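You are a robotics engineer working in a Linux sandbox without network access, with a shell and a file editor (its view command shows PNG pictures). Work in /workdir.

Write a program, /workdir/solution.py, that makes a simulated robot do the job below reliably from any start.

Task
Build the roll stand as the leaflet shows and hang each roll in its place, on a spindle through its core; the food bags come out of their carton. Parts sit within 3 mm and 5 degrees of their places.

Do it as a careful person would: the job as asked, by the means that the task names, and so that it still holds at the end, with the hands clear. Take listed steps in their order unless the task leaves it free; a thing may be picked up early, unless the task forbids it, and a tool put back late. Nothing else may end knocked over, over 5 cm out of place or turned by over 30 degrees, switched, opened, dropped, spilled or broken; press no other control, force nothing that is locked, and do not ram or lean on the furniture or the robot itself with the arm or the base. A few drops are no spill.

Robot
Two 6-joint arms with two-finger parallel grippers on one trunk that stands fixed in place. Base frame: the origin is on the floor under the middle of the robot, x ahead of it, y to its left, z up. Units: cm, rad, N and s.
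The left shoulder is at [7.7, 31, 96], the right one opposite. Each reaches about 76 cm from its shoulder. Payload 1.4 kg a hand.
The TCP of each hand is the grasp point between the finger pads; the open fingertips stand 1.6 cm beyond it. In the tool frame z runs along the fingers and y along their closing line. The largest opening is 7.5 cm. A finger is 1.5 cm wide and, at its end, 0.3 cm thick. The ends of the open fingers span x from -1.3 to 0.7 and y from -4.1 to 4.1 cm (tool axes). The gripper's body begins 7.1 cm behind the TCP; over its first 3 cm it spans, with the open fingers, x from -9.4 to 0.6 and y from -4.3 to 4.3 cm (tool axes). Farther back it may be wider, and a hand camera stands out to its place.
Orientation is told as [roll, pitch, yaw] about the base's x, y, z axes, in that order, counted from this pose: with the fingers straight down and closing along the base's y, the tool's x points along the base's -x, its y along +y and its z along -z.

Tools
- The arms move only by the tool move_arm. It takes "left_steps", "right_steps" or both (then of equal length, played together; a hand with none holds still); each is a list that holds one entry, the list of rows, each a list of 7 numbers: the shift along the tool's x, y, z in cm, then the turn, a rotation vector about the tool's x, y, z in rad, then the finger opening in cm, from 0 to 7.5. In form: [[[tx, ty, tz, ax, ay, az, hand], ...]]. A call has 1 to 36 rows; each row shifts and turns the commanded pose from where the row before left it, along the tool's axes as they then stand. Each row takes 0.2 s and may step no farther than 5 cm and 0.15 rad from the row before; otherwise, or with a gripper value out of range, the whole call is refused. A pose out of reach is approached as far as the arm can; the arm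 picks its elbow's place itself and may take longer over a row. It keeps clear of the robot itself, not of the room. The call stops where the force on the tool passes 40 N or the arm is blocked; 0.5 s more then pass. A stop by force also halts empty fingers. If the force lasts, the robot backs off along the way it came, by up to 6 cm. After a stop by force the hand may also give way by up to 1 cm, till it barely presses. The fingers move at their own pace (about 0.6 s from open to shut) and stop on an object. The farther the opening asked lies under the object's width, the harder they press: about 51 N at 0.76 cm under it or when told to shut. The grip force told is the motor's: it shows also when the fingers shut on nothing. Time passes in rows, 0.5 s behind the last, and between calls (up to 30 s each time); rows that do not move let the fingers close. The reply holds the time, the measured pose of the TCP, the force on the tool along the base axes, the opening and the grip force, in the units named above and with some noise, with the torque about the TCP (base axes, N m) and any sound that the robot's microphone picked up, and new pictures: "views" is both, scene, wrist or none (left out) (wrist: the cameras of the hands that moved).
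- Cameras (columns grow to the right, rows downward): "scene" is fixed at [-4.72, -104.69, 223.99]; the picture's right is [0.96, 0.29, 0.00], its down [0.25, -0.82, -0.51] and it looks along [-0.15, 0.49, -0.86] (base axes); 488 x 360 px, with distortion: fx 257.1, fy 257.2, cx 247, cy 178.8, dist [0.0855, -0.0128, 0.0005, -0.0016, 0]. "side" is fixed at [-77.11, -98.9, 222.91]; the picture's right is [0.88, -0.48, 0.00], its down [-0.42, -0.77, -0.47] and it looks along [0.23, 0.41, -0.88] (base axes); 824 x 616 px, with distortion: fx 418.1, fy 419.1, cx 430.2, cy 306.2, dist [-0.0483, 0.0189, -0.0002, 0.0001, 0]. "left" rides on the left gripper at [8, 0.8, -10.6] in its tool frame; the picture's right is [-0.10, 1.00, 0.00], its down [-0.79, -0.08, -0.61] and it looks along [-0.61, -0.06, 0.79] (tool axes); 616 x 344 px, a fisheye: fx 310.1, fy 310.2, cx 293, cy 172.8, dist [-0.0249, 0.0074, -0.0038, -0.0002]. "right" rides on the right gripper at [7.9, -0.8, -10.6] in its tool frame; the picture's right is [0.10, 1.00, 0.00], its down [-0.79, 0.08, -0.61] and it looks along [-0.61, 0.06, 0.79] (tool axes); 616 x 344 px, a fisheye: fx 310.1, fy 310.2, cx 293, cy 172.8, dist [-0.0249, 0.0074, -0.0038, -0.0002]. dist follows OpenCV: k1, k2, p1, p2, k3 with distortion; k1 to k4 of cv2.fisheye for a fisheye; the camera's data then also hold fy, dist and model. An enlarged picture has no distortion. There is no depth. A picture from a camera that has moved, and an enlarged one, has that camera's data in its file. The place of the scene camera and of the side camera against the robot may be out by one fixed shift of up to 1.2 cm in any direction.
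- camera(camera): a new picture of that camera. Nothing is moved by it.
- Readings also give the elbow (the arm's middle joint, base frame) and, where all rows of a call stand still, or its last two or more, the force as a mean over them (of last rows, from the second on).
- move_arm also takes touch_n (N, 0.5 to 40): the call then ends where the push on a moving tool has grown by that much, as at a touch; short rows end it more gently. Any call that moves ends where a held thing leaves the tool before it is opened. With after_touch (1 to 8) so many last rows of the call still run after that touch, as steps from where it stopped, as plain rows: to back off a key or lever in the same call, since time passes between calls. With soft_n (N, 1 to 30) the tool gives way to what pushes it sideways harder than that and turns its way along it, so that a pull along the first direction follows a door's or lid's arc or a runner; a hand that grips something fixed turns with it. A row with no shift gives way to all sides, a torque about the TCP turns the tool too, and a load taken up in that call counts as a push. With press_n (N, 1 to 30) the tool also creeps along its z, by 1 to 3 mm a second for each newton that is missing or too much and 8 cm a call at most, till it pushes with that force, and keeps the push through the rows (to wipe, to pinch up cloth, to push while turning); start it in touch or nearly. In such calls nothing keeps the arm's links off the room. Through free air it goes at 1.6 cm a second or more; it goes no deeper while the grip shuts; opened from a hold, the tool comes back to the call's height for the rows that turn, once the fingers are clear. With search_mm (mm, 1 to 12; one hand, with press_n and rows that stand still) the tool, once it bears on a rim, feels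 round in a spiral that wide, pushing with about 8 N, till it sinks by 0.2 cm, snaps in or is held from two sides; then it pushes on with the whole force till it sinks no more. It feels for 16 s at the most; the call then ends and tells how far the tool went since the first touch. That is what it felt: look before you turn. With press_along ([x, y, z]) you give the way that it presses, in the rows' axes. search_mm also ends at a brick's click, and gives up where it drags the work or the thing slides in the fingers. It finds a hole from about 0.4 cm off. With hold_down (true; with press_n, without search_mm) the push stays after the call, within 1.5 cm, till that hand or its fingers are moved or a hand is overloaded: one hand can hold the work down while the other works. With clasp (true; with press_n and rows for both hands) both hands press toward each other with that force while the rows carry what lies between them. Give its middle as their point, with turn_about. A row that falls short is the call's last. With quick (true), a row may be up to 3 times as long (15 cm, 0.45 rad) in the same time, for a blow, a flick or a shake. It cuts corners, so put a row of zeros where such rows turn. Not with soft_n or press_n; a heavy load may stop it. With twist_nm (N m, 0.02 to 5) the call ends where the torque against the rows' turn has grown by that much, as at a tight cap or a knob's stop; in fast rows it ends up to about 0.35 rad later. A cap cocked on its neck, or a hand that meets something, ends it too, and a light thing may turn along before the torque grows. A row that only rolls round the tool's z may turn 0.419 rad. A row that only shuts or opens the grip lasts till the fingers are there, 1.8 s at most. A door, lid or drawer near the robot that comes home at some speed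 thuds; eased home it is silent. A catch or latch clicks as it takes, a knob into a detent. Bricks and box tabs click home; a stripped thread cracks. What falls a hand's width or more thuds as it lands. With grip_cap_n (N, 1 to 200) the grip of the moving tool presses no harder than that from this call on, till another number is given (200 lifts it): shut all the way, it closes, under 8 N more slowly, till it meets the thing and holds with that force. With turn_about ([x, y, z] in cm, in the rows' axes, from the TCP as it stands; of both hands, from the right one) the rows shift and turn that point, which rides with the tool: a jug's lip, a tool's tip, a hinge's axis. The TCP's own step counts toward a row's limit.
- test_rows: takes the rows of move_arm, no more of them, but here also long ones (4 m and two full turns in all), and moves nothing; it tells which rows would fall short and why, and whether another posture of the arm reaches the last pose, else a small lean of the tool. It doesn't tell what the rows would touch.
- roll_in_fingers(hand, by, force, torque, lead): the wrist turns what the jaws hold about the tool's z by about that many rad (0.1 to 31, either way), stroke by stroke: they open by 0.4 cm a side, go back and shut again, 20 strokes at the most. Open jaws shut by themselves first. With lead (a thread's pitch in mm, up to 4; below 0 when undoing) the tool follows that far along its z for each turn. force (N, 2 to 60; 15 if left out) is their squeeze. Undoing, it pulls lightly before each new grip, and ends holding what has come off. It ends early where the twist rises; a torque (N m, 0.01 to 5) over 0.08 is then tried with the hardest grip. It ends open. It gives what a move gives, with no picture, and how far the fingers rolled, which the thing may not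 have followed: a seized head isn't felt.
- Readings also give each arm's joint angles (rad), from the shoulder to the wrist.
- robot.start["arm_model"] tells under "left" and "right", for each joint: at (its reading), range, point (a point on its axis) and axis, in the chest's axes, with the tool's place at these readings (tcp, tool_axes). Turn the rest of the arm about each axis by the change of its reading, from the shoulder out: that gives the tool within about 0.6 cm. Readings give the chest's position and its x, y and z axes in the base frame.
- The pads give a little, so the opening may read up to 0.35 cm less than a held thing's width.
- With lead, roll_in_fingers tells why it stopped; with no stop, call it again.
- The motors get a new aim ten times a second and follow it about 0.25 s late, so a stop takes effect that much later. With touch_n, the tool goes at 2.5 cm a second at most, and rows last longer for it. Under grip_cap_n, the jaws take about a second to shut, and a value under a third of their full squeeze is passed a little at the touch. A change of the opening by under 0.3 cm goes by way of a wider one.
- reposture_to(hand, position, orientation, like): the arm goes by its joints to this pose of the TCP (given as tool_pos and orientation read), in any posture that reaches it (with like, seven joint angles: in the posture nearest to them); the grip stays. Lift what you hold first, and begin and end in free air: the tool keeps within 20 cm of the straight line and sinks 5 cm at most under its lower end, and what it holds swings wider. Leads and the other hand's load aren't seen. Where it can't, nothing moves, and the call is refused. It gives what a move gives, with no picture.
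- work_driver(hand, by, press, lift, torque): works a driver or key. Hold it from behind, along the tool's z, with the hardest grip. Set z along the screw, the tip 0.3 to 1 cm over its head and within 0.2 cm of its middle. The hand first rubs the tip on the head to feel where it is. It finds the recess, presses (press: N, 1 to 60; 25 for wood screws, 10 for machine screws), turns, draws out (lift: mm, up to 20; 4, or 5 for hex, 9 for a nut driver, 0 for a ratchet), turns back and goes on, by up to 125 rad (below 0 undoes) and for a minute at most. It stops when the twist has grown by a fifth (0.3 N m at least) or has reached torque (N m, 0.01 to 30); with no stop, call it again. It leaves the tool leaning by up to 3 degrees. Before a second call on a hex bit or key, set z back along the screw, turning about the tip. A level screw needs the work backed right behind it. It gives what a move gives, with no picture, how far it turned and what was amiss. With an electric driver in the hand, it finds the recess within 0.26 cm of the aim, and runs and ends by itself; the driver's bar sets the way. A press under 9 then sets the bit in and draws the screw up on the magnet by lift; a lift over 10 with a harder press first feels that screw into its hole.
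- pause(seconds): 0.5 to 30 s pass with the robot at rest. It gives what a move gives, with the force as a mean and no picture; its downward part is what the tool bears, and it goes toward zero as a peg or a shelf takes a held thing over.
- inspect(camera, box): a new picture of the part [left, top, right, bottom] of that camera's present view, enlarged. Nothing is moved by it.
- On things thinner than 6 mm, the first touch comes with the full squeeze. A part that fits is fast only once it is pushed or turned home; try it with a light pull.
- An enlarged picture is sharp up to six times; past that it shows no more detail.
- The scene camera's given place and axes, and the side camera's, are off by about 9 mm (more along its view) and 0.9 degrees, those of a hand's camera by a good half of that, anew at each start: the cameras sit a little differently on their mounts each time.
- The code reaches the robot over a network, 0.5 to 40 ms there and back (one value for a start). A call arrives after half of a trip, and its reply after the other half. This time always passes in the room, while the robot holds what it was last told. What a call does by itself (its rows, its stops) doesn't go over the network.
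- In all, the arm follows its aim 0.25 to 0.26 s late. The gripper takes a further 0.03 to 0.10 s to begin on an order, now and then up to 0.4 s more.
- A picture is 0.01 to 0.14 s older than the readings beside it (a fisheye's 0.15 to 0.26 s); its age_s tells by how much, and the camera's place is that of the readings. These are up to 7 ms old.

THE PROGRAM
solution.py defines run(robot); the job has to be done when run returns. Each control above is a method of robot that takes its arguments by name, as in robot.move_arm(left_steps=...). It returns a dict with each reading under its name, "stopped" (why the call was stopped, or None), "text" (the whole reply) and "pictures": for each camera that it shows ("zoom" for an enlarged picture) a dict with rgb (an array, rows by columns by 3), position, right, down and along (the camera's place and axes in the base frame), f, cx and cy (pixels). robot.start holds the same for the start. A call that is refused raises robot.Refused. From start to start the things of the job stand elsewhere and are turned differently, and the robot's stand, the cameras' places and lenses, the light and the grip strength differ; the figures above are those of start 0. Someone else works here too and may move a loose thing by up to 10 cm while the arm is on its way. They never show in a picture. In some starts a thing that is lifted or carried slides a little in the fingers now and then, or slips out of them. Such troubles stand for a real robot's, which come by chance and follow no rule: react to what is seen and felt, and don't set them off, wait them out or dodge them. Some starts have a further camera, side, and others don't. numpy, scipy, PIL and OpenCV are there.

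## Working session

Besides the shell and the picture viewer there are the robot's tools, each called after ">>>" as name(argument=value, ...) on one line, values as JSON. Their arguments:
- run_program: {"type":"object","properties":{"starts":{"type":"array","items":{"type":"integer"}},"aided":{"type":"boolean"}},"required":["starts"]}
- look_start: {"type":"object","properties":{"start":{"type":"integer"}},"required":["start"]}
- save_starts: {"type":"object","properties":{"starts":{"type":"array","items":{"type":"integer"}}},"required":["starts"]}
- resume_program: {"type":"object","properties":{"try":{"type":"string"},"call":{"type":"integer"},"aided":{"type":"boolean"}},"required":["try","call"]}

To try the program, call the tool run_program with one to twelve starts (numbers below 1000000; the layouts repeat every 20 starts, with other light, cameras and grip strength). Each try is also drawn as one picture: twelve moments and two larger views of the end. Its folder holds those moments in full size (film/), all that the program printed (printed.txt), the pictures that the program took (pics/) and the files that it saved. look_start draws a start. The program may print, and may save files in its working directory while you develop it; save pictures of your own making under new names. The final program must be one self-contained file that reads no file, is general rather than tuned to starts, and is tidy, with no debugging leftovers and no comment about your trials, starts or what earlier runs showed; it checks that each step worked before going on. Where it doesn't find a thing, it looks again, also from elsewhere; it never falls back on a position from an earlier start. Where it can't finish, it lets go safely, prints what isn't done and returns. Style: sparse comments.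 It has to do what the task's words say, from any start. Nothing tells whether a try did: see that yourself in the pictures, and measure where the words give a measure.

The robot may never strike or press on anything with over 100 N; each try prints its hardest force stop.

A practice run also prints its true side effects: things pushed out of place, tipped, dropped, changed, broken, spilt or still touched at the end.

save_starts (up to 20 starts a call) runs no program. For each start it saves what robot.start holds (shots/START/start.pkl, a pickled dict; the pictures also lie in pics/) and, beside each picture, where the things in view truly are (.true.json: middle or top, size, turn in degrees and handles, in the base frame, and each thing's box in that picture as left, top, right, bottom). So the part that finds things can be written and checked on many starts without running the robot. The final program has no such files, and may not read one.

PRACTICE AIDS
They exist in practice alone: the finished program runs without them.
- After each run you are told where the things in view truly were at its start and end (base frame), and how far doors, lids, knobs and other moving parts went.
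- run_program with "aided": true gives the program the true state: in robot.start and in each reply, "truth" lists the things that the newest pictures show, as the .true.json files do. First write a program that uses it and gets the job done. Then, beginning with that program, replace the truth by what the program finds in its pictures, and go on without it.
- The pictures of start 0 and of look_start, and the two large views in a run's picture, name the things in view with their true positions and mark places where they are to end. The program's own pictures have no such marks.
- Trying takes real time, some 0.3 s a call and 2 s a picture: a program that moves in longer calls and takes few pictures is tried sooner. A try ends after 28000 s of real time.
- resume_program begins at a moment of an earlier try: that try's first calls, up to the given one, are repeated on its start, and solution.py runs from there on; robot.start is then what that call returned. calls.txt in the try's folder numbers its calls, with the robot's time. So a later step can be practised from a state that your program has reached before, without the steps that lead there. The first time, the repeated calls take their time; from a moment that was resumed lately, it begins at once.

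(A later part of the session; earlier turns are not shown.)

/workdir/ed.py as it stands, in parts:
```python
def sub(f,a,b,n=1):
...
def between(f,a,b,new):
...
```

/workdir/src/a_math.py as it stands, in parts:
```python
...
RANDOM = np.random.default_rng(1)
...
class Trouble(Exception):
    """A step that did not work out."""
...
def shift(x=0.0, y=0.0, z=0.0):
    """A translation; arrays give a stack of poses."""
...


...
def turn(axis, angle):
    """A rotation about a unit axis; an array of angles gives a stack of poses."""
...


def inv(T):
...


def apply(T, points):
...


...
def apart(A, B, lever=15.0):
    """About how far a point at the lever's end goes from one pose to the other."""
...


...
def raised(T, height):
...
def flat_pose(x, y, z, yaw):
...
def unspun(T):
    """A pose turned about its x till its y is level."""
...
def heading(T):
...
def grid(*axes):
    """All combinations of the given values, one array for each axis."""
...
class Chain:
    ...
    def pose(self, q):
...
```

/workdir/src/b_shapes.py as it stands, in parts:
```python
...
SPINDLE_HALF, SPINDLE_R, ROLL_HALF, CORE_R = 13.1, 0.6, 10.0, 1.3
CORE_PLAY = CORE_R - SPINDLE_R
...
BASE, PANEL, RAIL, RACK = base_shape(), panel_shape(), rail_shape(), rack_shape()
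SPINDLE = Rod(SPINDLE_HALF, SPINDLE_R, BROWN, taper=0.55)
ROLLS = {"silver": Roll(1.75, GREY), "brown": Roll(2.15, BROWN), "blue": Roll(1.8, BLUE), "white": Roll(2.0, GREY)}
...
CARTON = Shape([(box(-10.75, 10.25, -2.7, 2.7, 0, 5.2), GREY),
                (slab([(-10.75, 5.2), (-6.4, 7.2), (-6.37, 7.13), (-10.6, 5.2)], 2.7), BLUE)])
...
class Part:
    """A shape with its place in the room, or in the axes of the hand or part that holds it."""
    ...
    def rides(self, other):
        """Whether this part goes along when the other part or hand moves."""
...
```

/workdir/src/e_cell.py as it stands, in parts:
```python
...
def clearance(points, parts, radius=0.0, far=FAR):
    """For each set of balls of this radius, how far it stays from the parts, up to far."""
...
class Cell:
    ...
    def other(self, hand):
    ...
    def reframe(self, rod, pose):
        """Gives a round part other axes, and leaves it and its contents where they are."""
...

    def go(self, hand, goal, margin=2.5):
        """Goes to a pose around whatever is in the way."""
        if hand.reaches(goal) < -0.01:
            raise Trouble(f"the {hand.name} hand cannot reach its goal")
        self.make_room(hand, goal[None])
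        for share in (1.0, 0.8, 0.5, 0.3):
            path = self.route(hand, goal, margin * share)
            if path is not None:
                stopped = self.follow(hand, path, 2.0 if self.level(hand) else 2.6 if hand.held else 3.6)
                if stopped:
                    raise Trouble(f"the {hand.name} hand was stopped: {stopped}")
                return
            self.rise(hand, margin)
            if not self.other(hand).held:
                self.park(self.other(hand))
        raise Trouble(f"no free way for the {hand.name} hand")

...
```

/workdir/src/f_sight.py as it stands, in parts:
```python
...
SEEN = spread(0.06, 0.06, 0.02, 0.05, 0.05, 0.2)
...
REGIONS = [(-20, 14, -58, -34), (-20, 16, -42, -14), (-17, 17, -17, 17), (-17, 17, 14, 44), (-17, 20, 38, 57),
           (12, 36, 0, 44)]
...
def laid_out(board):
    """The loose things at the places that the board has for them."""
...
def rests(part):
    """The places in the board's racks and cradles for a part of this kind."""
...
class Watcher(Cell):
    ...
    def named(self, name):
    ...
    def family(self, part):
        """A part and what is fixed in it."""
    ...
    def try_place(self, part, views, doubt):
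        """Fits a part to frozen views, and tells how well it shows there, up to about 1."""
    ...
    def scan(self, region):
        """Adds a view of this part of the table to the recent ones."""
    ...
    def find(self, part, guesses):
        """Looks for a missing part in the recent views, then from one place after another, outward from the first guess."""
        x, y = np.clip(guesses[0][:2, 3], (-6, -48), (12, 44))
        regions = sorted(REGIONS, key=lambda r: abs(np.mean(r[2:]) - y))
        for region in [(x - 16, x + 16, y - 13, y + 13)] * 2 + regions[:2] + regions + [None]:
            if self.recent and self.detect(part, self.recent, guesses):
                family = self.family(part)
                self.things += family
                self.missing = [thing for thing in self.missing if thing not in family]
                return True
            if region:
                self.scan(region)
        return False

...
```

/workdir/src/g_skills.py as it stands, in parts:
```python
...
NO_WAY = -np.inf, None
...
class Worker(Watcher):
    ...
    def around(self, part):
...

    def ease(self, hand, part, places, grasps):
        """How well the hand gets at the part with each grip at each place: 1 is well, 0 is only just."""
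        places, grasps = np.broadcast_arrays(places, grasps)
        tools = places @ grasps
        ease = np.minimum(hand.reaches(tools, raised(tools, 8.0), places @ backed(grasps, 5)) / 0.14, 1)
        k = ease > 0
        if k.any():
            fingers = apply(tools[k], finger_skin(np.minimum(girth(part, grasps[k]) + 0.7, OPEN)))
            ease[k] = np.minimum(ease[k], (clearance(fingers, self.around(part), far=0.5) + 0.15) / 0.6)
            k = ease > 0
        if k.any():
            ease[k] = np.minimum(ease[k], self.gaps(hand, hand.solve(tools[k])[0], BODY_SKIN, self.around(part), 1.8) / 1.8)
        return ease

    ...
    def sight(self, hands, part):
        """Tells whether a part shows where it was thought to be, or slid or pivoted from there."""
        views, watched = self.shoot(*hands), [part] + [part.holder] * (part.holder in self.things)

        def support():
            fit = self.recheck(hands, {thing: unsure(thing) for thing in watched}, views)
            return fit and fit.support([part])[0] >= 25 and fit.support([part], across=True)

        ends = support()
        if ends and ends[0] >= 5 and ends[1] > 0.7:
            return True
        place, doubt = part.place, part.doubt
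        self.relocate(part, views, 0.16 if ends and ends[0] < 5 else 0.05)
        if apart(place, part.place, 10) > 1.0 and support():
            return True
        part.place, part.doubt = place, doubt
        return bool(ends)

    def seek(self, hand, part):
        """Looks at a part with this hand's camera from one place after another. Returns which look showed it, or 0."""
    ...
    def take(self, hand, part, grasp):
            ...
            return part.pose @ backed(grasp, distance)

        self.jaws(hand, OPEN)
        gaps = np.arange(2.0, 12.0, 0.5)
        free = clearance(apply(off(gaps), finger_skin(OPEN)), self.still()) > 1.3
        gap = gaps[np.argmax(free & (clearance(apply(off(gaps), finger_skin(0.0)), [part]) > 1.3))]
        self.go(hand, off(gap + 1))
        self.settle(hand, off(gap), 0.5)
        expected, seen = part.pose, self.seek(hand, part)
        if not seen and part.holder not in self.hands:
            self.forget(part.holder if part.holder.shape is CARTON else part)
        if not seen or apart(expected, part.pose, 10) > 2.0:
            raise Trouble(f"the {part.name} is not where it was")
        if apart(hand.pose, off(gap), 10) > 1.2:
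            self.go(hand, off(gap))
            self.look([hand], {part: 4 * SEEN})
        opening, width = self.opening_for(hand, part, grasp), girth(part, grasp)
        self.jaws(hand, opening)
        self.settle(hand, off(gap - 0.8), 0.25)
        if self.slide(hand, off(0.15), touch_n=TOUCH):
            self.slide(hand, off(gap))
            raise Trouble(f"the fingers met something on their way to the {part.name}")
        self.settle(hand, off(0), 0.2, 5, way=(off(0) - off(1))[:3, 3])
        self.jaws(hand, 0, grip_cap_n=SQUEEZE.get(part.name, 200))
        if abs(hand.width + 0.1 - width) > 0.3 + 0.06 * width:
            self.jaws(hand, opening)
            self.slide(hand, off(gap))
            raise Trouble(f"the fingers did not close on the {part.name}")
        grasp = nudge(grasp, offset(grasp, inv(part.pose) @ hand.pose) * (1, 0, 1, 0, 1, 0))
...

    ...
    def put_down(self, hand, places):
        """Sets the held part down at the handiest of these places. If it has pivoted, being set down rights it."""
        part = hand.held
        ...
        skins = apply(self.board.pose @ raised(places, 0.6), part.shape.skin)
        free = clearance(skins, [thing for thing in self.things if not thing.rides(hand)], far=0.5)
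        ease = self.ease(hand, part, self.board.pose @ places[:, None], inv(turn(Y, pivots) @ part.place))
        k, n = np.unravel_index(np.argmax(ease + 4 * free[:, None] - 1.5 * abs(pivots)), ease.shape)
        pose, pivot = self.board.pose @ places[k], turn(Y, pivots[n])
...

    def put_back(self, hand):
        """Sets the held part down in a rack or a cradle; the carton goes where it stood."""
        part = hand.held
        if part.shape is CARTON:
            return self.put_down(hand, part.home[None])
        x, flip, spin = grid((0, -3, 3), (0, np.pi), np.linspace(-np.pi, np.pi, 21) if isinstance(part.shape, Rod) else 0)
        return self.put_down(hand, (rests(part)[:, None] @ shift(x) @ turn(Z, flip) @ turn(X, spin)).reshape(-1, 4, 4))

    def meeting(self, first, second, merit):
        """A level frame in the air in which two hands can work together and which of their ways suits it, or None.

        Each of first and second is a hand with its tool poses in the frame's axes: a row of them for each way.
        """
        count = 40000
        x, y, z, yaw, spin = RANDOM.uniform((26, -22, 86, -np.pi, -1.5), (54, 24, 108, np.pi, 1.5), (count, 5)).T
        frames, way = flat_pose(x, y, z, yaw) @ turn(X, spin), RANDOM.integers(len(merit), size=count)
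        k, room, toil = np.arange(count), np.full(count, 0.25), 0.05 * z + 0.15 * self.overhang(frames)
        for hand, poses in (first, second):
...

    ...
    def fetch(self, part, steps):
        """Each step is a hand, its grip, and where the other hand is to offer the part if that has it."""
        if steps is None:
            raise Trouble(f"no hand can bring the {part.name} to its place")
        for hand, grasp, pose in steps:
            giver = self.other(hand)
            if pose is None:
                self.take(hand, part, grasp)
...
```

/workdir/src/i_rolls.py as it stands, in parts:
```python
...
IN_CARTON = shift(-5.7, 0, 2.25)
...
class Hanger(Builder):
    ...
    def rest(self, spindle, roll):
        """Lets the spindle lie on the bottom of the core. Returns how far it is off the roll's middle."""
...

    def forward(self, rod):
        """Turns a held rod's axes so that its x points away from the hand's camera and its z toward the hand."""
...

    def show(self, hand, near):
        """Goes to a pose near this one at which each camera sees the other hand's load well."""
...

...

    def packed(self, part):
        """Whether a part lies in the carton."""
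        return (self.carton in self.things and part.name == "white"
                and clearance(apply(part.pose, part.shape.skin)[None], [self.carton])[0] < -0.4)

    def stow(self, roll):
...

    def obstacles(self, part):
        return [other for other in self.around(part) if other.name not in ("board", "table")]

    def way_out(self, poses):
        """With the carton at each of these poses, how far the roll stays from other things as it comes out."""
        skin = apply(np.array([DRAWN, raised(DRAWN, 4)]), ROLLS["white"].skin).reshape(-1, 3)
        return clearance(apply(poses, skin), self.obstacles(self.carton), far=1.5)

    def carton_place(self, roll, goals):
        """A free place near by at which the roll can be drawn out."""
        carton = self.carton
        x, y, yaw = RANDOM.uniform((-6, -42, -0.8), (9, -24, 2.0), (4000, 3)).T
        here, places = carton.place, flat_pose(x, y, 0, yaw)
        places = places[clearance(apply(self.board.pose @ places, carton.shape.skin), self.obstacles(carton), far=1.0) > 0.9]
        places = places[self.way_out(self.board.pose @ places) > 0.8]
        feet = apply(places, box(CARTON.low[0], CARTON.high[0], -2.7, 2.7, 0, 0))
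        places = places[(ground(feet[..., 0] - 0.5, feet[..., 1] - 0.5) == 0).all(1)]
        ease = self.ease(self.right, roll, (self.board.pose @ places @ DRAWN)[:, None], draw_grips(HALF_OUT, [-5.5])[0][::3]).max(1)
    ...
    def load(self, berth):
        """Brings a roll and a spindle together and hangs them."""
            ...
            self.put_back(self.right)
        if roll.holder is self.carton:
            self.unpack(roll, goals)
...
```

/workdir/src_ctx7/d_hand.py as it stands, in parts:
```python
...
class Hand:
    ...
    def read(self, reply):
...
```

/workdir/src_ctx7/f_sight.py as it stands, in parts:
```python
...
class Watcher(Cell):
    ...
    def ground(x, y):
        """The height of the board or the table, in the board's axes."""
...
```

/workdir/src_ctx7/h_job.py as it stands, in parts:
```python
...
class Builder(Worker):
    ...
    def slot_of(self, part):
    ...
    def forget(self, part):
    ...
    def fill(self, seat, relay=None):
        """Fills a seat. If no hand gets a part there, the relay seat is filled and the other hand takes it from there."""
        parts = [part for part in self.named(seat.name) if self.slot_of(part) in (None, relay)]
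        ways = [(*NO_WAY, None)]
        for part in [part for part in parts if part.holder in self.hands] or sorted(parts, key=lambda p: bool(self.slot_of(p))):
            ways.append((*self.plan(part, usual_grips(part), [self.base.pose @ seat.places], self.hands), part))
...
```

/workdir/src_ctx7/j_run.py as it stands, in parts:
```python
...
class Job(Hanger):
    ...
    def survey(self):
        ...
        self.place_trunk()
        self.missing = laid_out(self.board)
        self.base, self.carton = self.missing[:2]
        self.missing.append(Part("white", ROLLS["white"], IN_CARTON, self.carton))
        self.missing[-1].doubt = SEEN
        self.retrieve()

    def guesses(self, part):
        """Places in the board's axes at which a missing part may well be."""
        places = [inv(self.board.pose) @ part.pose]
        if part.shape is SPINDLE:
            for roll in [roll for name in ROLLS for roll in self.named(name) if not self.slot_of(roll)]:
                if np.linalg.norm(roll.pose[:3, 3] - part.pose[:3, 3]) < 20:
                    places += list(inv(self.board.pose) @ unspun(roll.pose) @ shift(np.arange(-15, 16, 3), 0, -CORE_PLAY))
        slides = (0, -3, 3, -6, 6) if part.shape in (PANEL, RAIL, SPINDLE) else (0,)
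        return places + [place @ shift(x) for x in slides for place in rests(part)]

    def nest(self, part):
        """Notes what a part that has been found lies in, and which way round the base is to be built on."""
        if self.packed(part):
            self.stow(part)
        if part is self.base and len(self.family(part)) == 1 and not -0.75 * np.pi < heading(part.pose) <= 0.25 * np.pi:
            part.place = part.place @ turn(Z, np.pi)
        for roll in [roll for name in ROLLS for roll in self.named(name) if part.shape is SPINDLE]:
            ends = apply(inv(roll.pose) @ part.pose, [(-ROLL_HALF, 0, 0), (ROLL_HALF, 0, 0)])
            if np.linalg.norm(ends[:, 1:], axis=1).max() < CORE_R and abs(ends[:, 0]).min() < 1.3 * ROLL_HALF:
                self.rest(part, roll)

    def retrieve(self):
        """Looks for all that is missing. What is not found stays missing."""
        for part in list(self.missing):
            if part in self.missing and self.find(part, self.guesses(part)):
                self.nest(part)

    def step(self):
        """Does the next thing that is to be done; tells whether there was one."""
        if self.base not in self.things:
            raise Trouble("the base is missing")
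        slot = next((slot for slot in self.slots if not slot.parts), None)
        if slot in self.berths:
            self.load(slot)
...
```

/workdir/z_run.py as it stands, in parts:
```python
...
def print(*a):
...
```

```bash
cd /workdir && cat src/b_shapes.py ed.py smoke.py dry.sh build.sh; grep -n "^def \|^class " src/a_math.py src/c_vision.py
```

```text
# ---------------------------------------------------------------- shapes

GREEN, WOOD, BROWN, BLUE, GREY, DARK, OTHER, CARD, HOLE = range(9)

TABLE_Z, BOARD_Z = 73.5, 74.7
FLOOR, WALL_TOP, GROOVE_Y = 1.8, 2.8, 11.2
RAIL_X, RAIL_SEATS, NOTCH = 12.2, (4.5, 9.86), 1.62
SPINDLE_X, SPINDLE_SEATS = (-8.4, -2.8, 2.8, 8.4), (4.8, 6.0, 7.2, 8.4)
SPINDLE_HALF, SPINDLE_R, ROLL_HALF, CORE_R = 13.1, 0.6, 10.0, 1.3
CORE_PLAY = CORE_R - SPINDLE_R


def box(x0, x1, y0, y1, z0, z1):
    return np.array(list(itertools.product((x0, x1), (y0, y1), (z0, z1))), float)


def slab(profile, half):
    """An (x, z) outline drawn out along y."""
    return np.array([(x, y, z) for x, z in profile for y in (-half, half)])


def rings(stations, n=20):
    a = np.arange(n) * 2 * np.pi / n
    return np.vstack([np.c_[np.full(n, x), r * np.cos(a), r * np.sin(a)] for x, r in stations])


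class Shape:
    """Convex solids of known colour, with marks along their edges."""

    def __init__(self, solids, marked=True, spacing=0.6):
        self.colours = np.array([colour for _, colour in solids])
        self.boxes = np.array([(p.min(0), p.max(0)) for p, _ in solids])
        self.low, self.high = self.boxes[:, 0].min(0), self.boxes[:, 1].max(0)
        faces, edges, corners = [], [], []
        for points, _ in solids:
            hull = ConvexHull(points)
            corners += [points, points[hull.simplices].mean(1)]
            faces.append(np.unique(hull.equations.round(6), axis=0))
            for i, near in enumerate(hull.neighbors):
                for k, j in enumerate(near):
                    if i < j and hull.equations[i, :3] @ hull.equations[j, :3] < 0.93:
                        edges.append(points[np.sort(np.delete(hull.simplices[i], k))])
        most = max(map(len, faces))
        self.planes = np.array([np.vstack([f, np.repeat(f[:1], most - len(f), 0)]) for f in faces])
        marks = []
        for a, b in edges:
            n = int(np.linalg.norm(b - a) / spacing + 0.3)
            marks += [np.r_[a + (b - a) * (k + 0.5) / n, unit(b - a)] for k in range(n)]
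        marks = np.array(marks).reshape(-1, 6)
        marks = marks[np.sort(np.unique(marks[:, :3].round(2), axis=0, return_index=True)[1])]
        self.skin = np.vstack(corners[::2] + [marks[:, :3]] + corners[1::2])
        self.skin = self.skin[np.unique((self.skin / 0.9).round(), axis=0, return_index=True)[1]]
        self.edge_marks = marks if marked else marks[:0]

    def marks(self, eye):
        """Points on the edges and the edges' directions, as seen from eye."""
        return self.edge_marks[:, :3], self.edge_marks[:, 3:]

    def cast(self, eye, rays):
        """For the rays that hit: their indices, distances, colours and face normals."""
        with np.errstate(divide="ignore", invalid="ignore"):
            t = (np.array([self.low, self.high]) - eye)[:, None] / rays
            index = np.flatnonzero((t.min(0).max(1) < t.max(0).min(1)) & (t.max(0).min(1) > 0))
            rate = np.einsum("nd,skd->nsk", rays[index], self.planes[..., :3], optimize=True)
            t = -(self.planes[..., :3] @ eye + self.planes[..., 3]) / rate
        enter = np.where(rate < 0, t, -np.inf)
        face, near = enter.argmax(2), enter.max(2)
        near[(near > np.where(rate >= 0, t, np.inf).min(2)) | (near < 0)] = np.inf
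        solid = near.argmin(1)
        rows = np.arange(len(index))
        return index, near[rows, solid], self.colours[solid], self.planes[solid, face[rows, solid], :3]

    def distance(self, points):
        """Roughly how far points lie outside the shape."""
        gap = np.maximum(self.boxes[:, 0] - points[:, None], points[:, None] - self.boxes[:, 1])
        outside = np.linalg.norm(np.maximum(gap, 0), axis=2)
        planes = (np.einsum("nd,skd->nsk", points, self.planes[..., :3], optimize=True) + self.planes[..., 3]).max(2)
        return np.where(outside > 0, np.maximum(outside, planes), planes).min(1)


class Rod(Shape):
    """A roll or a spindle: round about x, its outline depends on the eye."""

    def __init__(self, half, radius, colour, taper=0.0):
        self.half, self.radius, self.taper = half, radius, taper
        ends = [(side * half, radius - 0.45 * taper) for side in (-1, 1)]
        body = np.unique(rings(ends + [(taper - half, radius), (half - taper, radius)]), axis=0)
        super().__init__([(body, colour)], marked=False)
        self.skin = rings([(x, radius) for x in np.linspace(-half, half, 15)], 8)
        self.rims = rings(ends, int(8 + 12 * radius))

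    def marks(self, eye):
        xs = np.linspace(-1, 1, int(self.half * 3 / min(1.0, self.radius))) * (self.half - self.taper - 0.3)
        facing = np.arctan2(eye[2], eye[1])
        aside = np.arccos(min(1.0, self.radius / np.hypot(eye[1], eye[2])))
        sides = [np.c_[xs, np.tile(self.radius * np.array([np.cos(a), np.sin(a)]), (len(xs), 1))]
                 for a in (facing - aside, facing + aside)]
        return np.vstack(sides + [self.rims]), np.vstack([np.tile(X, (2 * len(xs), 1)), unit(np.cross(X, self.rims))])


class Roll(Rod):
    """Its ends show the card of the core, and the hole in it."""

    def __init__(self, radius, colour):
        super().__init__(ROLL_HALF, radius, colour)
        self.rims = np.vstack([self.rims, rings([(-ROLL_HALF, CORE_R), (ROLL_HALF, CORE_R)], 24)])

    def cast(self, eye, rays):
        index, far, colour, normal = super().cast(eye, rays)
        hit = eye + rays[index] * np.minimum(far, 999)[:, None]
        end = np.where(np.hypot(hit[:, 1], hit[:, 2]) < CORE_R, HOLE, CARD)
        return index, far, np.where(abs(normal[:, 0]) > 0.9, end, colour), normal


def panel_top(x):
    return 8.78 + 0.2157 * x


def panel_shape():
    slots = sorted([(x, 0.46, z) for x, z in zip((-RAIL_X, RAIL_X), RAIL_SEATS)]
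                   + [(x, 0.7, z) for x, z in zip(SPINDLE_X, SPINDLE_SEATS)])
    solids, foot = [], [(-14, 0.35), (-13.75, 0), (-14, panel_top(-14))]
    for x, half, seat in slots:
        a, b = x - half, x + half
        solids.append(foot + [(a, 0), (a, panel_top(a) - 0.33), (a - 0.2, panel_top(a - 0.2))])
        solids.append([(a, 0), (b, 0), (b, seat), (a, seat)])
        foot = [(b, 0), (b, panel_top(b) - 0.25), (b + 0.2, panel_top(b + 0.2))]
    solids.append(foot + [(13.75, 0), (14, 0.35), (14, panel_top(14))])
    return Shape([(slab(s, 0.5), WOOD) for s in solids])


def rail_shape():
    a, b = GROOVE_Y - 0.57, GROOVE_Y + 0.57
    middle = [(s * x, z) for s in (-1, 1) for x, z in ((a - 0.2, 0), (a, 0.3), (a, 3.2))]
    end = [[(a, NOTCH), (b, NOTCH), (b, 3.2), (a, 3.2)], [(b, 0.3), (b + 0.2, 0), (13, 0), (13, 3.2), (b, 3.2)]]
    return Shape([(slab(middle, 0.4), BROWN)] + [(slab(p, 0.4) * (s, 1, 1), BROWN) for p in end for s in (-1, 1)])


def base_shape():
    plate, inner, outer, end = 1.55, 0.54, 1.48, 14.2
    solids = [box(-14.76, 14.76, -13.06, 13.06, 0.25, plate)]
    wall = [(inner, plate), (outer, plate), (outer, WALL_TOP), (inner + 0.18, WALL_TOP), (inner, WALL_TOP - 0.2)]
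    for y, s in itertools.product((-GROOVE_Y, GROOVE_Y), (-1, 1)):
        solids.append(slab(wall, end)[:, [1, 0, 2]] * (1, s, 1) + (0, y, 0))
        solids.append(box(s * end, s * 14.76, y - outer, y + outer, plate, WALL_TOP))
    solids += [box(-end, end, y - inner, y + inner, plate, FLOOR) for y in (-GROOVE_Y, GROOVE_Y)]
    return Shape([(s, WOOD) for s in solids])


# Where the board's racks hold the parts, across the board from the middle of the base's place.
RACK_SPINDLES, RACK_RAILS, RACK_PANELS = (17.9, 21.2, 24.5, 27.8), (31.1, 34.9), (38.7, 42.5)
CRADLES = {"brown": -18.8, "blue": -26.1, "silver": -33.4, "white": -40.7}


def rack_shape():
    gaps = [(y, 0.75) for y in RACK_SPINDLES] + [(y, 0.55) for y in RACK_RAILS] + [(y, 0.65) for y in RACK_PANELS]
    cuts = [16.4] + [y + s * half for y, half in gaps for s in (-1, 1)] + [43.9]
    return Shape([(box(x - 0.4, x + 0.4, a, b, 0, 2), GREY)
                  for x in (-7.5, 7.5) for a, b in zip(cuts[::2], cuts[1::2])], spacing=0.8)


def finger_shape(side):
    """A finger in the tool's axes with its pad at y = 0, from sections (z, far x, thickness)."""
    sections = [(1.6, -0.87, 0.27), (0.6, -1.84, 0.48), (-1.2, -2.93, 0.8), (-4.8, -6.0, 2.35), (-5.6, -9.4, 2.45),
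                (-7.1, -9.4, 2.45)]
    cuts = [np.array([(x, side * y, z) for x in (far, 0.45) for y in (0.02, thick)]) for z, far, thick in sections]
    shape = Shape([(np.vstack(pair), DARK) for pair in zip(cuts, cuts[1:])], spacing=0.15)
    shape.edge_marks = shape.edge_marks[shape.edge_marks[:, 2] > -3.8]
    return shape


def upright(radius, x, y, z0, z1):
    return rings([(z0, radius), (z1, radius)], 12)[:, [1, 2, 0]] + (x, y, 0)


def plain(colour, *solids, spacing=9.0):
    """A shape that is in the way, but whose edges are not looked for."""
    return Shape([(points, colour) for points in solids], marked=False, spacing=spacing)


BASE, PANEL, RAIL, RACK = base_shape(), panel_shape(), rail_shape(), rack_shape()
SPINDLE = Rod(SPINDLE_HALF, SPINDLE_R, BROWN, taper=0.55)
ROLLS = {"silver": Roll(1.75, GREY), "brown": Roll(2.15, BROWN), "blue": Roll(1.8, BLUE), "white": Roll(2.0, GREY)}
CHOCKS = plain(GREY, *[box(x - 1, x + 1, -0.25, 0.25, 0, 0.5) + (0, CRADLES[name] + side * ROLLS[name].radius, 0)
                       for name in ("brown", "blue", "silver") for x in (-7, 7) for side in (-1, 1)])
CARTON = Shape([(box(-10.75, 10.25, -2.7, 2.7, 0, 5.2), GREY),
                (slab([(-10.75, 5.2), (-6.4, 7.2), (-6.37, 7.13), (-10.6, 5.2)], 2.7), BLUE)])
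BOARD = Shape([(box(-17.5, 38.5, -45, 45, -1.2, 0), GREEN)], spacing=1.2)
LEAFLET = plain(GREY, slab([(18.6, 0), (38, 0), (38, 26.5)], 21) + (0, -22, 0))
TABLE = plain(GREY, box(-21, 48, -64, 60, -5, TABLE_Z - BOARD_Z))
WALL = plain(OTHER, box(-60, 60, 60, 70, -5, 90))
TRUNK = plain(DARK, box(-16, 16, -44, 44, 79, 85.5), upright(6, 6, 30, 85, 101), upright(6, 6, -30, 85, 101),
              upright(4, -3, 0, 85, 160))
FINGERS = {side: finger_shape(side) for side in (-1, 1)}
PALM = plain(DARK, box(-9.4, 0.6, -4.4, 4.4, -10.1, -5.9), upright(3.3, -4.4, 0, -21, -10.1), spacing=1.0)
CAMERA = plain(DARK, box(6.5, 10.3, -2.3, 2.3, -13.8, -9.6), box(-1, 8, -1.5, 1.5, -16, -12.5), spacing=1.0)


class Part:
    """A shape with its place in the room, or in the axes of the hand or part that holds it."""

    def __init__(self, name, shape, place, holder=None):
        self.name, self.shape, self.place, self.holder = name, shape, place, holder
        self.doubt, self.home = None, None

    @property
    def pose(self):
        return self.place if self.holder is None else self.holder.pose @ self.place

    def put(self, pose, holder=None):
        self.holder, self.place = holder, pose if holder is None else inv(holder.pose) @ pose

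    def rides(self, other):
        """Whether this part goes along when the other part or hand moves."""
        return self is other or (self.holder is not None and self.holder.rides(other))
def sub(f,a,b,n=1):
    p='/workdir/src/'+f.replace('src/','');s=open(p).read();assert s.count(a)>=1,(f,a[:60]);assert n!=1 or s.count(a)==1,(f,a[:60],s.count(a));open(p,'w').write(s.replace(a,b))
def between(f,a,b,new):
    p='/workdir/src/'+f.replace('src/','');s=open(p).read();i=s.index(a);j=s.index(b,i) if b else len(s);open(p,'w').write(s[:i]+new+s[j:])
"""runs solution.py against a robot that always answers with the start's readings, for a few calls"""
import pickle,runpy,os,sys
os.makedirs('/tmp/smoke',exist_ok=True);os.chdir('/tmp/smoke')
class Robot:
    class Refused(Exception): pass
    start=pickle.load(open('/workdir/shots/0/start.pkl','rb'));n=0
    def __getattr__(s,name):
        def f(**k):
            Robot.n+=1
            if Robot.n>7: raise SystemExit('smoke ok')
            r=dict(s.start);r['stopped']=None;r['text']='';r['pictures']={**r['pictures'],'zoom':r['pictures']['left']};return r
        return f
runpy.run_path('/workdir/solution.py')['run'](Robot())
#!/bin/bash
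a=("$@"); [ $# = 0 ] && a=($(seq 0 19)); n=$(( (${#a[@]}+1)/2 ))
(OMP_NUM_THREADS=1 python3 t_job.py ${a[@]:0:$n} > v/o1.txt 2>&1 & OMP_NUM_THREADS=1 python3 t_job.py ${a[@]:$n} > v/o2.txt 2>&1; wait); cat v/o1.txt v/o2.txt | sed 's/-0.0/0/g; s/l0\./l./g; s/ off0.0//g; s/ off0 / /g'
#!/bin/bash
# build.sh [dev-suffix]  -> solution.py
cd /workdir; cat src/[a-y]_*.py $@ > solution.py; python3 -c "import ast;ast.parse(open('solution.py').read())" && wc -l solution.py
src/a_math.py:22:class Trouble(Exception):
src/a_math.py:26:def unit(v):
src/a_math.py:30:def shift(x=0.0, y=0.0, z=0.0):
src/a_math.py:38:def along(v):
src/a_math.py:42:def turn(axis, angle):
src/a_math.py:50:def inv(T):
src/a_math.py:54:def apply(T, points):
src/a_math.py:59:def nudge(T, d):
src/a_math.py:67:def offset(A, B):
src/a_math.py:74:def apart(A, B, lever=15.0):
src/a_math.py:80:def line(*poses, step=1.0):
src/a_math.py:87:def raised(T, height):
src/a_math.py:91:def flat_pose(x, y, z, yaw):
src/a_math.py:95:def pointing(v):
src/a_math.py:100:def unspun(T):
src/a_math.py:105:def heading(T):
src/a_math.py:109:def wrap(angle):
src/a_math.py:113:def grid(*axes):
src/a_math.py:118:def best_of(choices):
src/a_math.py:122:def climb(score, widths, first=1800, rounds=9):
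src/a_math.py:133:class Chain:
src/c_vision.py:15:def camera_pose(picture):
src/c_vision.py:21:def sample(image, uv):
src/c_vision.py:32:def chroma_of(rgb):
src/c_vision.py:36:def colour_odds(chroma, blur=0.0, sharpness=1.0):
src/c_vision.py:45:def white_balance(picture):
src/c_vision.py:53:class View:
src/c_vision.py:109:def cast(eye, rays, parts):
src/c_vision.py:123:def in_sight(eye, points, parts):
src/c_vision.py:128:def outline(view, parts, wanted):
src/c_vision.py:166:def edges_near(view, marks, reach, count=4):
src/c_vision.py:194:def spread(*sigmas):
src/c_vision.py:199:def carried(cov, T):
src/c_vision.py:206:class Fit:
```

```bash
cd /workdir && cp -r src src_ctx8 && cat > e.py <<'EOF'
from ed import *
# 1 mistrust
sub('g_skills.py','''    def ease(self, hand, part, places, grasps):''','''    def mistrust(self, part, why):
        """Unless a hand has it, the part is to be looked for anew, along with its carton. Returns the trouble."""
        if not any(part.rides(hand) for hand in self.hands):
            self.forget(part.holder if part.holder.shape is CARTON else part)
        return Trouble(why)

    def ease(self, hand, part, places, grasps):''')
sub('g_skills.py','''        expected, seen = part.pose, self.seek(hand, part)
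        if not seen and part.holder not in self.hands:
            self.forget(part.holder if part.holder.shape is CARTON else part)
        if not seen or apart(expected, part.pose, 10) > 2.0:
            raise Trouble(f"the {part.name} is not where it was")
''','''        expected = part.pose
        if not self.seek(hand, part) or apart(expected, part.pose, 10) > 2.0:
            raise self.mistrust(part, f"the {part.name} is not where it was")
''')
sub('g_skills.py','raise Trouble(f"the fingers met something on their way to the {part.name}")','raise self.mistrust(part, f"the fingers met something on their way to the {part.name}")')
sub('g_skills.py','raise Trouble(f"the fingers did not close on the {part.name}")','raise self.mistrust(part, f"the fingers did not close on the {part.name}")')
sub('g_skills.py','raise Trouble(f"no hand can bring the {part.name} to its place")','raise self.mistrust(part, f"no hand can bring the {part.name} to its place")')
sub('h_job.py','''        if steps is None:
            raise Trouble(f"no hand can bring the {seat.label} to its place")
''','''        if steps is None:
            for part in parts:
                self.mistrust(part, "")
            raise Trouble(f"no hand can bring the {seat.label} to its place")
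''')
sub('g_skills.py','''        if ends and ends[0] >= 5 and ends[1] > 0.7:
            return True
''','''        if ends and ends[0] >= 5 and ends[1] > 0.7:
            return True
        if getattr(part.holder, "shape", None) is CARTON:
            return bool(ends)
''')
print(open('/workdir/src/a_math.py').read()[:1500])
EOF
python3 - <<'EOF'
import json
d=json.load(open('/workdir/shots/2/pics/000_scene.true.json')) if __import__('os').path.exists('/workdir/shots/2/pics/000_scene.true.json') else None
import glob;print(glob.glob('/workdir/shots/2/**/*',recursive=True))
t=d['things'] if isinstance(d,dict) else d
for x in t: print(x['name'],x['centre'],x['yaw'])
print(t[0])
EOF
sed -n 1,25p src/a_math.py; sed -n 196,305p src/c_vision.py
```

```text
['/workdir/shots/2/start.pkl', '/workdir/shots/2/pics', '/workdir/shots/2/pics/000_scene.png', '/workdir/shots/2/pics/000_left.json', '/workdir/shots/2/pics/000_left.png', '/workdir/shots/2/pics/000_side.true.json', '/workdir/shots/2/pics/000_scene.json', '/workdir/shots/2/pics/000_scene.true.json', '/workdir/shots/2/pics/000_right.true.json', '/workdir/shots/2/pics/000_right.png', '/workdir/shots/2/pics/000_left.true.json', '/workdir/shots/2/pics/000_side.json', '/workdir/shots/2/pics/000_right.json', '/workdir/shots/2/pics/000_side.png']
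roll stand base [46.5, -8.0, 76.1] -87.0
slotted side panel [44.1, 34.4, 80.9] 3.0
notched tie rail [44.5, 26.8, 77.1] 3.0
slotted side panel [44.3, 30.6, 80.9] 3.0
notched tie rail [44.7, 23.0, 77.1] 3.0
roll spindle [44.9, 19.7, 76.5] 3.0
white food bag roll [43.3, -49.0, 77.0] 3.0
roll spindle [44.6, 42.5, 74.1] 2.0
blue cling film roll [48.0, -34.1, 76.5] 3.0
roll spindle [45.3, 13.1, 76.5] 3.0
brown baking paper roll [47.6, -26.8, 76.9] 3.0
roll spindle [45.5, 9.8, 76.5] 3.0
silver foil roll [48.4, -41.4, 76.5] 3.0
opened carton [49.0, -48.6, 78.3] -87.0
green parts board [57.0, -7.4, 75.1] -87.0
{'name': 'roll stand base', 'centre': [46.5, -8.0, 76.1], 'size': [26.2, 29.6, 2.8], 'yaw': -87.0, 'tilt': 0, 'foot_top_z': [74.7, 77.5], 'box': [218, 246, 271, 310]}
"""Builds the roll stand and hangs the four rolls, guided by the two hand cameras.

Lengths are in cm. Poses are 4x4 matrices. A part's x runs along its length.
"""
import copy
import itertools

import cv2
import numpy as np
from scipy.linalg import block_diag
from scipy.ndimage import gaussian_filter1d, grey_dilation
from scipy.sparse.csgraph import dijkstra
from scipy.spatial import ConvexHull
from scipy.spatial.distance import cdist
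from scipy.spatial.transform import Rotation

X, Y, Z = np.eye(3)
RANDOM = np.random.default_rng(1)
FINGERS_DOWN = np.diag([-1.0, 1.0, -1.0, 1.0])


class Trouble(Exception):
    """A step that did not work out."""


    return np.diag(np.r_[sigmas[:3], np.radians(sigmas[3:])] ** 2)


def carried(cov, T):
    """A covariance of nudges to some frame, told for the frame that lies at T in it."""
    R = T[:3, :3].T
    A = np.block([[R, -R @ np.cross(np.eye(3), T[:3, 3])], [np.zeros((3, 3)), R]])
    return A @ cov @ A.T


class Fit:
    """Moves hands and parts, each within its covariance, till their edges lie on those in the views."""

    def __init__(self, views, parts, wanted, doubts):
        self.views, self.parts, self.wanted = views, parts, wanted
        self.movers = list(doubts)
        self.origins = [m.place.copy() for m in self.movers]
        self.root = block_diag(*[np.linalg.cholesky(cov + 1e-10 * np.eye(6)) for cov in doubts.values()])
        self.state, self.cov = np.zeros(len(self.root)), np.eye(len(self.root))
        self.information = np.eye(len(self.root))
        for width, starts in ((2.2, 24), (1.6, 6), (1.0, 0), (0.7, 0)):
            if not self.measure(width):
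                break
            self.step(width, starts)

    def measure(self, width):
        rows = []
        for number, view in enumerate(self.views):
            marks = outline(view, self.parts, self.wanted)
            if not len(marks["uv"]):
                continue
            J = np.zeros((len(marks["uv"]), len(self.state)))
            for k, mover in enumerate(self.movers):
                moved = np.array([part.rides(mover) for part in self.parts])[marks["owner"]]
                pose = mover.pose
                pull = marks["pull"] @ pose[:3, :3] * (moved - float(view.camera.rides(mover)))[:, None]
                J[:, 6 * k:6 * k + 6] = np.c_[pull, np.cross(apply(inv(pose), marks["point"]), pull)]
            J = J @ self.root
            doubt = np.sqrt(((J @ self.cov) * J).sum(1))
            reach = int(np.clip(3 * np.percentile(doubt, 97) + 2.5 * width, 4, 45))
            found = edges_near(view, marks, reach, 3 if reach < 10 else 6)
            place, merit = (np.pad(a, ((0, 0), (0, 6 - a.shape[1]))) for a in found)
            noise = np.hypot(0.6, 0.025 * np.linalg.norm(marks["pull"], axis=1))
            rows.append((J, place, merit, noise, marks["owner"], np.full(len(J), number), marks["across"],
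                         marks["sides"][:, 0] != marks["sides"][:, 1]))
        self.owner = np.zeros(0, int)
        if rows:
            self.J, place, self.merit, self.noise, self.owner, self.view, self.across, self.bold = (
                np.concatenate(a) for a in zip(*rows))
            self.place = place + (self.J @ self.state)[:, None]
            # Parts with few marks count for more, so that each is fitted in its own right.
            self.weight = np.minimum(1.0, 120 / np.bincount(self.owner)[self.owner]) ** 0.5
        return bool(rows)

    def settle(self, state, widths):
        """Expectation-maximisation from a state; returns its score, the state and its information."""
        for width in widths:
            sigma = self.noise * width / 0.6
            miss = self.place - (self.J @ state)[:, None]
            odds = self.merit * np.exp(-0.5 * (miss / sigma[:, None]) ** 2)
            total = odds.sum(1) + 0.08
            weight = self.weight * (1 - 0.08 / total) / (2.0 * sigma) ** 2
            mean = (odds * miss).sum(1) / np.maximum(total - 0.08, 1e-9)
            information = np.eye(len(state)) + self.J.T @ (weight[:, None] * self.J)
            state = state + np.linalg.solve(information, self.J.T @ (weight * mean) - state)
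        return 0.25 * self.weight @ np.log(total / 0.08) - 0.5 * state @ state, state, information

    def step(self, width, starts):
        root = np.linalg.cholesky(self.cov)
        doubt = np.percentile(np.linalg.norm(self.J @ root, axis=1), 90)
        widths = np.geomspace(max(width, 0.6 * doubt), width, 5)
        tries = [self.settle(self.state, np.r_[widths, width]), self.settle(self.state, [width] * 4)]
        if doubt > 1.2 * width:
            for _ in range(starts):
                tries.append(self.settle(self.state + 1.2 * root @ RANDOM.normal(size=len(root)), widths[1:]))
        for k in range(0, len(root), 6):
            for _ in range(starts // 4):
                kick = np.zeros(len(root))
                kick[k:k + 6] = 1.3 * RANDOM.normal(size=6)
                tries.append(self.settle(best_of(tries)[1] + root @ kick, [2 * width, width, width]))
        _, self.state, self.information = best_of(tries)
        self.cov = np.linalg.inv(self.information) * 4 + (self.cov * 0.08 if starts else 0)
        for mover, origin, d in zip(self.movers, self.origins, (self.root @ self.state).reshape(-1, 6)):
            mover.place = nudge(origin, d)

    def undo(self, mover):
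        mover.place = self.origins[self.movers.index(mover)]

    def support(self, parts, view=None, across=False, clear=0.08):
        """How many marks of these parts were looked for, and the share of them that lie on an edge."""
        mine = np.isin(self.owner, [self.parts.index(p) for p in parts])
        if mine.any():
            mine &= (self.across | (not across)) & (view is None or self.view == self.views.index(view))
        if not mine.any():
            return 0, 0.0
        miss = np.abs(self.place - (self.J @ self.state)[:, None])
        hit = ((miss < 2 * self.noise[:, None]) * np.minimum(1, self.merit / clear)).max(1)
        weight = np.where(self.bold, 1.0, 0.3)[mine]
        return int(mine.sum()), float(weight @ hit[mine] / weight.sum())

    def shows(self, part):
        """Whether the edges of a part and of what is fixed in it were found, those across their length too."""
        family = [part] + [other for other in self.wanted if other.holder is part and other not in self.movers]
        (count, share), (ends, end_share) = self.support(family), self.support(family, across=True)
        return count >= 8 and share > 0.55 and (end_share > 0.35 or ends < 5)

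    def doubt(self, mover):
        """The covariance left, in the mover's own axes."""
        rows = self.root[6 * self.movers.index(mover):][:6]
        return rows @ np.linalg.solve(self.information, rows.T)
```

```bash
cd /workdir && grep -n "self.go(.*margin" src/*.py; cat > e.py <<'EOF'
from ed import *
sub('g_skills.py','''    def ease(self, hand, part, places, grasps):''','''    def obstacles(self, part):
        return [other for other in self.around(part) if other.name not in ("board", "table")]

    def packed(self, part):
        return part.holder in self.named("carton")

    def mistrust(self, part):
        """Unless a hand has it, the part is to be looked for anew, along with the carton that it is in."""
        if not any(part.rides(hand) for hand in self.hands):
            self.forget(part.holder if self.packed(part) else part)

    def forward(self, rod):
        """Turns a held rod's axes so that its x points away from the hand's camera and its z toward the hand."""
        tool = inv(rod.place)
        self.reframe(rod, rod.pose @ turn(X, np.arctan2(tool[1, 2], -tool[2, 2])) @ turn(Z, np.pi * (tool[0, 0] > 0)))

    def ease(self, hand, part, places, grasps):''')
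between('i_rolls.py','    def forward(self, rod):','    def show(self','')
sub('i_rolls.py','''    def obstacles(self, part):
        return [other for other in self.around(part) if other.name not in ("board", "table")]

''','')
sub('i_rolls.py','''    def packed(self, part):
        """Whether a part lies in the carton."""
        return (self.carton in self.things and part.name == "white"
''','''    def in_carton(self, part):
        """Whether a part reaches into the carton."""
        return (self.carton in self.things and part.name == "white"
''')
sub('i_rolls.py','if roll.holder is self.carton:','if self.packed(roll):')
sub('j_run.py','self.packed(','self.in_carton(',2)
sub('g_skills.py','''        expected, seen = part.pose, self.seek(hand, part)
        if not seen and part.holder not in self.hands:
            self.forget(part.holder if part.holder.shape is CARTON else part)
        if not seen or apart(expected, part.pose, 10) > 2.0:
''','''        expected = part.pose
        if not self.seek(hand, part) or apart(expected, part.pose, 10) > 2.0:
            self.mistrust(part)
''')
for t in ('the fingers met something on their way to the','the fingers did not close on the','no hand can bring the'):
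    sub('g_skills.py',f'            raise Trouble(f"{t} ',f'            self.mistrust(part)\n            raise Trouble(f"{t} ')
sub('h_job.py','''        if steps is None:
            raise Trouble(f"no hand can bring the {seat.label} to its place")
''','')
sub('h_job.py','''        parts = [part for part in self.named(seat.name) if self.slot_of(part) in (None, relay)]
        ways = [(*NO_WAY, None)]
''','''        parts, ways = [part for part in self.named(seat.name) if self.slot_of(part) in (None, relay)], []
        if not parts:
            raise Trouble(f"the {seat.label} is missing")
''')
sub('g_skills.py','''        if ends and ends[0] >= 5 and ends[1] > 0.7:
            return True
''','''        if self.packed(part) or (ends and ends[0] >= 5 and ends[1] > 0.7):
            return bool(ends)
''')
# 2
between('g_skills.py','    def put_back(self, hand):','    def meeting(','''    def put_back(self, hand):
        """Sets the held part down in a rack or a cradle, or else on a free spot. The carton goes where it stood."""
        part = hand.held
        if part.shape is CARTON:
            return self.put_down(hand, part.home[None])
        x, flip = grid((0, -3, 3), (0, np.pi))
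        places = (rests(part)[:, None] @ shift(x) @ turn(Z, flip)).reshape(-1, 4, 4)
        if isinstance(part.shape, Rod):
            self.forward(part)
            x, y, yaw = RANDOM.uniform((-6, -56, -np.pi), (24, 52, np.pi), (3000, 3)).T
            spots = flat_pose(x, y, ground(x, y) + part.shape.radius, yaw)
            skins = apply(self.board.pose @ spots, part.shape.skin)
            free = (clearance(skins, self.obstacles(part), far=2.5) > 2) & (clearance(skins, [self.board], far=1) > -0.2)
            places = (np.vstack([places, spots[free][:30]])[:, None] @ turn(X, np.linspace(-0.8, 0.8, 5))).reshape(-1, 4, 4)
        return self.put_down(hand, places)

''')
sub('g_skills.py','''        """Sets the held part down at the handiest of these places. If it has pivoted, being set down rights it."""''','''        """Sets the held part down at the first handy one of these places. If it has pivoted, that rights it."""''')
sub('g_skills.py','''        free = clearance(skins, [thing for thing in self.things if not thing.rides(hand)], far=0.5)
''','''        merit = 4 * clearance(skins, [thing for thing in self.things if not thing.rides(hand)], far=0.5)
        merit -= np.linspace(0, 0.6, len(places))
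''')
sub('g_skills.py','ease + 4 * free[:, None] - 1.5','ease + merit[:, None] - 1.5')
# 3
sub('j_run.py','''        self.missing = laid_out(self.board)
        self.base, self.carton = self.missing[:2]
        self.missing.append(Part("white", ROLLS["white"], IN_CARTON, self.carton))
        self.missing[-1].doubt = SEEN
        self.retrieve()
''','''        for region in REGIONS[:2] + REGIONS[:5]:
            self.scan(region)
        absent = [part for part in self.things if not self.in_rack(part)]
        self.things = [part for part in self.things if part not in absent]
        self.base, self.carton, *rolls = laid_out(self.board)
        white = Part("white", ROLLS["white"], IN_CARTON, self.carton)
        white.doubt = SEEN
        self.missing = [self.base, self.carton, *rolls, white, *absent]
        self.retrieve()

    def in_rack(self, part):
        place, merit = part.place, self.try_place(part, self.recent, 2 * SEEN)
        part.place, part.doubt = place, None
        return merit > 0.55
''')
between('j_run.py','    def guesses(self, part):','    def retrieve(self):','''    def guesses(self, part):
        """Places in the board's axes at which a missing part may well be."""
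        poses = [part.pose]
        if part.name == "white" and self.carton in self.things:
            poses += list(self.carton.pose @ IN_CARTON @ shift((0, -2.5, -5, -7.5, 2.5, 5)))
        if part.shape is SPINDLE:
            for roll in self.loose_rolls():
                if np.linalg.norm(roll.pose[:3, 3] - part.pose[:3, 3]) < 20:
                    poses += list(unspun(roll.pose) @ shift(np.arange(-15, 16, 3), 0, -CORE_PLAY))
        if isinstance(part.shape, Rod) and all(seat.parts for seat in self.grooves):
            poses += [self.base.pose @ raised(berth.places[0], CORE_PLAY * (part.shape is SPINDLE))
                      for berth in self.berths if not berth.parts]
        slides = (0, -3, 3, -6, 6) if part.shape in (PANEL, RAIL, SPINDLE) else (0,)
        return [inv(self.board.pose) @ pose for pose in poses] + [place @ shift(x) for x in slides for place in rests(part)]

    def loose_rolls(self):
        return [roll for name in ROLLS for roll in self.named(name) if not self.slot_of(roll)]

    def nest(self, part):
        """Notes what a part that has been found lies in, and which way round the base is to be built on."""
        if self.in_carton(part):
            self.stow(part)
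        if part is self.base and len(self.family(part)) == 1 and not -0.75 * np.pi < heading(part.pose) <= 0.25 * np.pi:
            part.place = part.place @ turn(Z, np.pi)
        for seat in [seat for seat in self.grooves + self.notches if seat.name == part.name and not seat.parts]:
            for place in seat.places[apart(self.base.pose @ seat.places, part.pose, 11) < 0.6]:
                part.holder, part.place, part.doubt, seat.parts = self.base, place, None, {part: place}
        for roll in self.loose_rolls() * (part.shape is SPINDLE):
            ends = apply(inv(roll.pose) @ part.pose, [(-ROLL_HALF, 0, 0), (ROLL_HALF, 0, 0)])
            if np.linalg.norm(ends[:, 1:], axis=1).max() < CORE_R and abs(ends[:, 0]).min() < 1.3 * ROLL_HALF:
                self.rest(part, roll)

''')
sub('f_sight.py','''        for region in [(x - 16, x + 16, y - 13, y + 13)] * 2 + regions[:2] + regions + [None]:
''','''        for region in [(x - 16, x + 16, y - 13, y + 13)] * 2 + regions + regions[:3] + [None]:
''')
# 5
sub('e_cell.py','''    def go(self, hand, goal, margin=2.5):
        """Goes to a pose around whatever is in the way."""
''','''    def go(self, hand, goal):
        """Goes to a pose around whatever is in the way. A spindle, held by its end, may droop."""
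        margin = 4.0 if hand.held and hand.held.shape is SPINDLE else 2.5
''')
EOF
python3 e.py && sed -n 28,122p src/a_math.py; cat t_job.py | head -70
```

```text
def shift(x=0.0, y=0.0, z=0.0):
    """A translation; arrays give a stack of poses."""
    xyz = np.stack(np.broadcast_arrays(x, y, z), -1)
    T = np.tile(np.eye(4), xyz.shape[:-1] + (1, 1))
    T[..., :3, 3] = xyz
    return T


def along(v):
    return shift(*np.moveaxis(np.asarray(v, float), -1, 0))


def turn(axis, angle):
    """A rotation about a unit axis; an array of angles gives a stack of poses."""
    angle = np.asarray(angle, float)[..., None, None]
    K = np.zeros((4, 4))
    K[:3, :3] = np.cross(np.eye(3), axis)
    return np.eye(4) + np.sin(angle) * K + (1 - np.cos(angle)) * (K @ K)


def inv(T):
    return np.linalg.inv(T)


def apply(T, points):
    return np.asarray(points, float) @ np.swapaxes(T[..., :3, :3], -1, -2) + (
        T[..., None, :3, 3] if T.ndim > 2 else T[:3, 3])


def nudge(T, d):
    """T shifted by d[:3] and turned by d[3:] about its own origin, in its own axes."""
    d = np.asarray(d, float)
    D = along(d[..., :3])
    D[..., :3, :3] = Rotation.from_rotvec(d[..., 3:].reshape(-1, 3)).as_matrix().reshape(D[..., :3, :3].shape)
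    return T @ D


def offset(A, B):
    """The d for which nudge(A, d) is B."""
    D = inv(A) @ B
    spin = Rotation.from_matrix(D[..., :3, :3].reshape(-1, 3, 3)).as_rotvec()
    return np.concatenate([D[..., :3, 3], spin.reshape(D[..., :3, 3].shape)], -1)


def apart(A, B, lever=15.0):
    """About how far a point at the lever's end goes from one pose to the other."""
    d = offset(A, B)
    return np.linalg.norm(d[..., :3], axis=-1) + lever * np.linalg.norm(d[..., 3:], axis=-1)


def line(*poses, step=1.0):
    """Poses along straight lines through the given ones."""
    legs = [nudge(A, np.linspace(0, 1, int(apart(A, B) / step) + 2)[1:, None] * offset(A, B))
            for A, B in zip(poses, poses[1:])]
    return np.concatenate([poses[0][None]] + legs)


def raised(T, height):
    return shift(z=height) @ T


def flat_pose(x, y, z, yaw):
    return shift(x, y, z) @ turn(Z, yaw)


def pointing(v):
    """The rotation that takes x along v and leaves y level."""
    return turn(Z, np.arctan2(v[1], v[0])) @ turn(Y, -np.arctan2(v[2], np.hypot(v[0], v[1])))


def unspun(T):
    """A pose turned about its x till its y is level."""
    return along(T[:3, 3]) @ pointing(T[:3, 0])


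def heading(T):
    return np.arctan2(T[..., 1, 0], T[..., 0, 0])


def wrap(angle):
    return (angle + np.pi) % (2 * np.pi) - np.pi


def grid(*axes):
    """All combinations of the given values, one array for each axis."""
    return [a.ravel() for a in np.meshgrid(*axes, indexing="ij")]


def best_of(choices):
    return max(choices, key=lambda choice: choice[0])


def climb(score, widths, first=1800, rounds=9):
"""dry run: ideal robot, no vision"""
from t_reach import *
import traceback
class Dry(Job):
    quiet=True
    def send(s,hand,poses,**k):
        hand.command=poses[-1];s.rows+=len(poses);s.calls+=1
        hand.reading=poses[-1];hand.q=hand.chain.solve(hand.reading)[0]
        hand.width=max(hand.opening,s.gw.get(hand,0)) if hand.opening>0 or hand.held else s.want
        if hand.held: hand.width=hand.girth
        for f,side in zip(hand.fingers,(-1,1)): f.place=shift(y=side*hand.width/2)
        hand.place=hand.pose_at(hand.q);hand.arm=hand.arm_at(hand.q);hand.drag*=0
    def follow(s,hand,path,pace,free=True,**k):
        r=hand.rows(path,pace);r[-1]=hand.chain.pose(path[-1]);s.send(hand,r)
    def take(s,hand,part,grasp):
        s.want=float(girth(part,grasp));s.o.append(f"{hand.name[0].upper()}:{part.name[:2]}{gs2(grasp)}");super().take(hand,part,grasp)
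    def recheck(s,*a):
        s.looks+=1
        class F:
            def support(s,*a,**k): return 99,1.
        return F()
    def shoot(s,*a): return None
    def look(s,*a,**k): s.looks+=1
    def enter(s,hand,seat,place,doubts):
        s.slide(hand,s.carrying(hand,s.base.pose@place));return True
    def run_in(s,*a):
        r=super().run_in(*a);s.o.append(f'off{r:.1f}');return r
    def meeting(s,*a):
        r=super().meeting(*a)
        if r: s.site=inv(s.board.pose)@r[0]
        return r
    def line_up(s,*a):
        r=super().line_up(*a);s.o.append('@%.0f,%.0f,%.0f/%.0f'%(*s.site[:3,3],np.degrees(heading(s.site))));return r
    def put_down(s,h,p): s.o.append(f"put{p[0,:2,3].round()},{np.degrees(heading(p[0])):.0f}");super().put_down(h,p)
if __name__=='__main__':
  for n in map(int,sys.argv[1:]) if sys.argv[1:] else range(20):
    c=cell(n,Dry);c.o=[];c.gw={};c.rows=c.calls=c.looks=0;c.carton=c.named('carton')[0];
    for x in c.things[8:]: x.doubt=SEEN
    t=time.time()
    try:
        for _ in range(14):
            if not c.step(): break
    except Exception as e: c.o.append('\n   !! '+repr(e)+' '+' '.join(f.name+':'+str(f.lineno) for f in traceback.extract_tb(e.__traceback__)[1:]))
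    print(n,' '.join(c.o),f'| rows {c.rows} calls {c.calls} looks {c.looks} {time.time()-t:.0f}s',flush=True)
```

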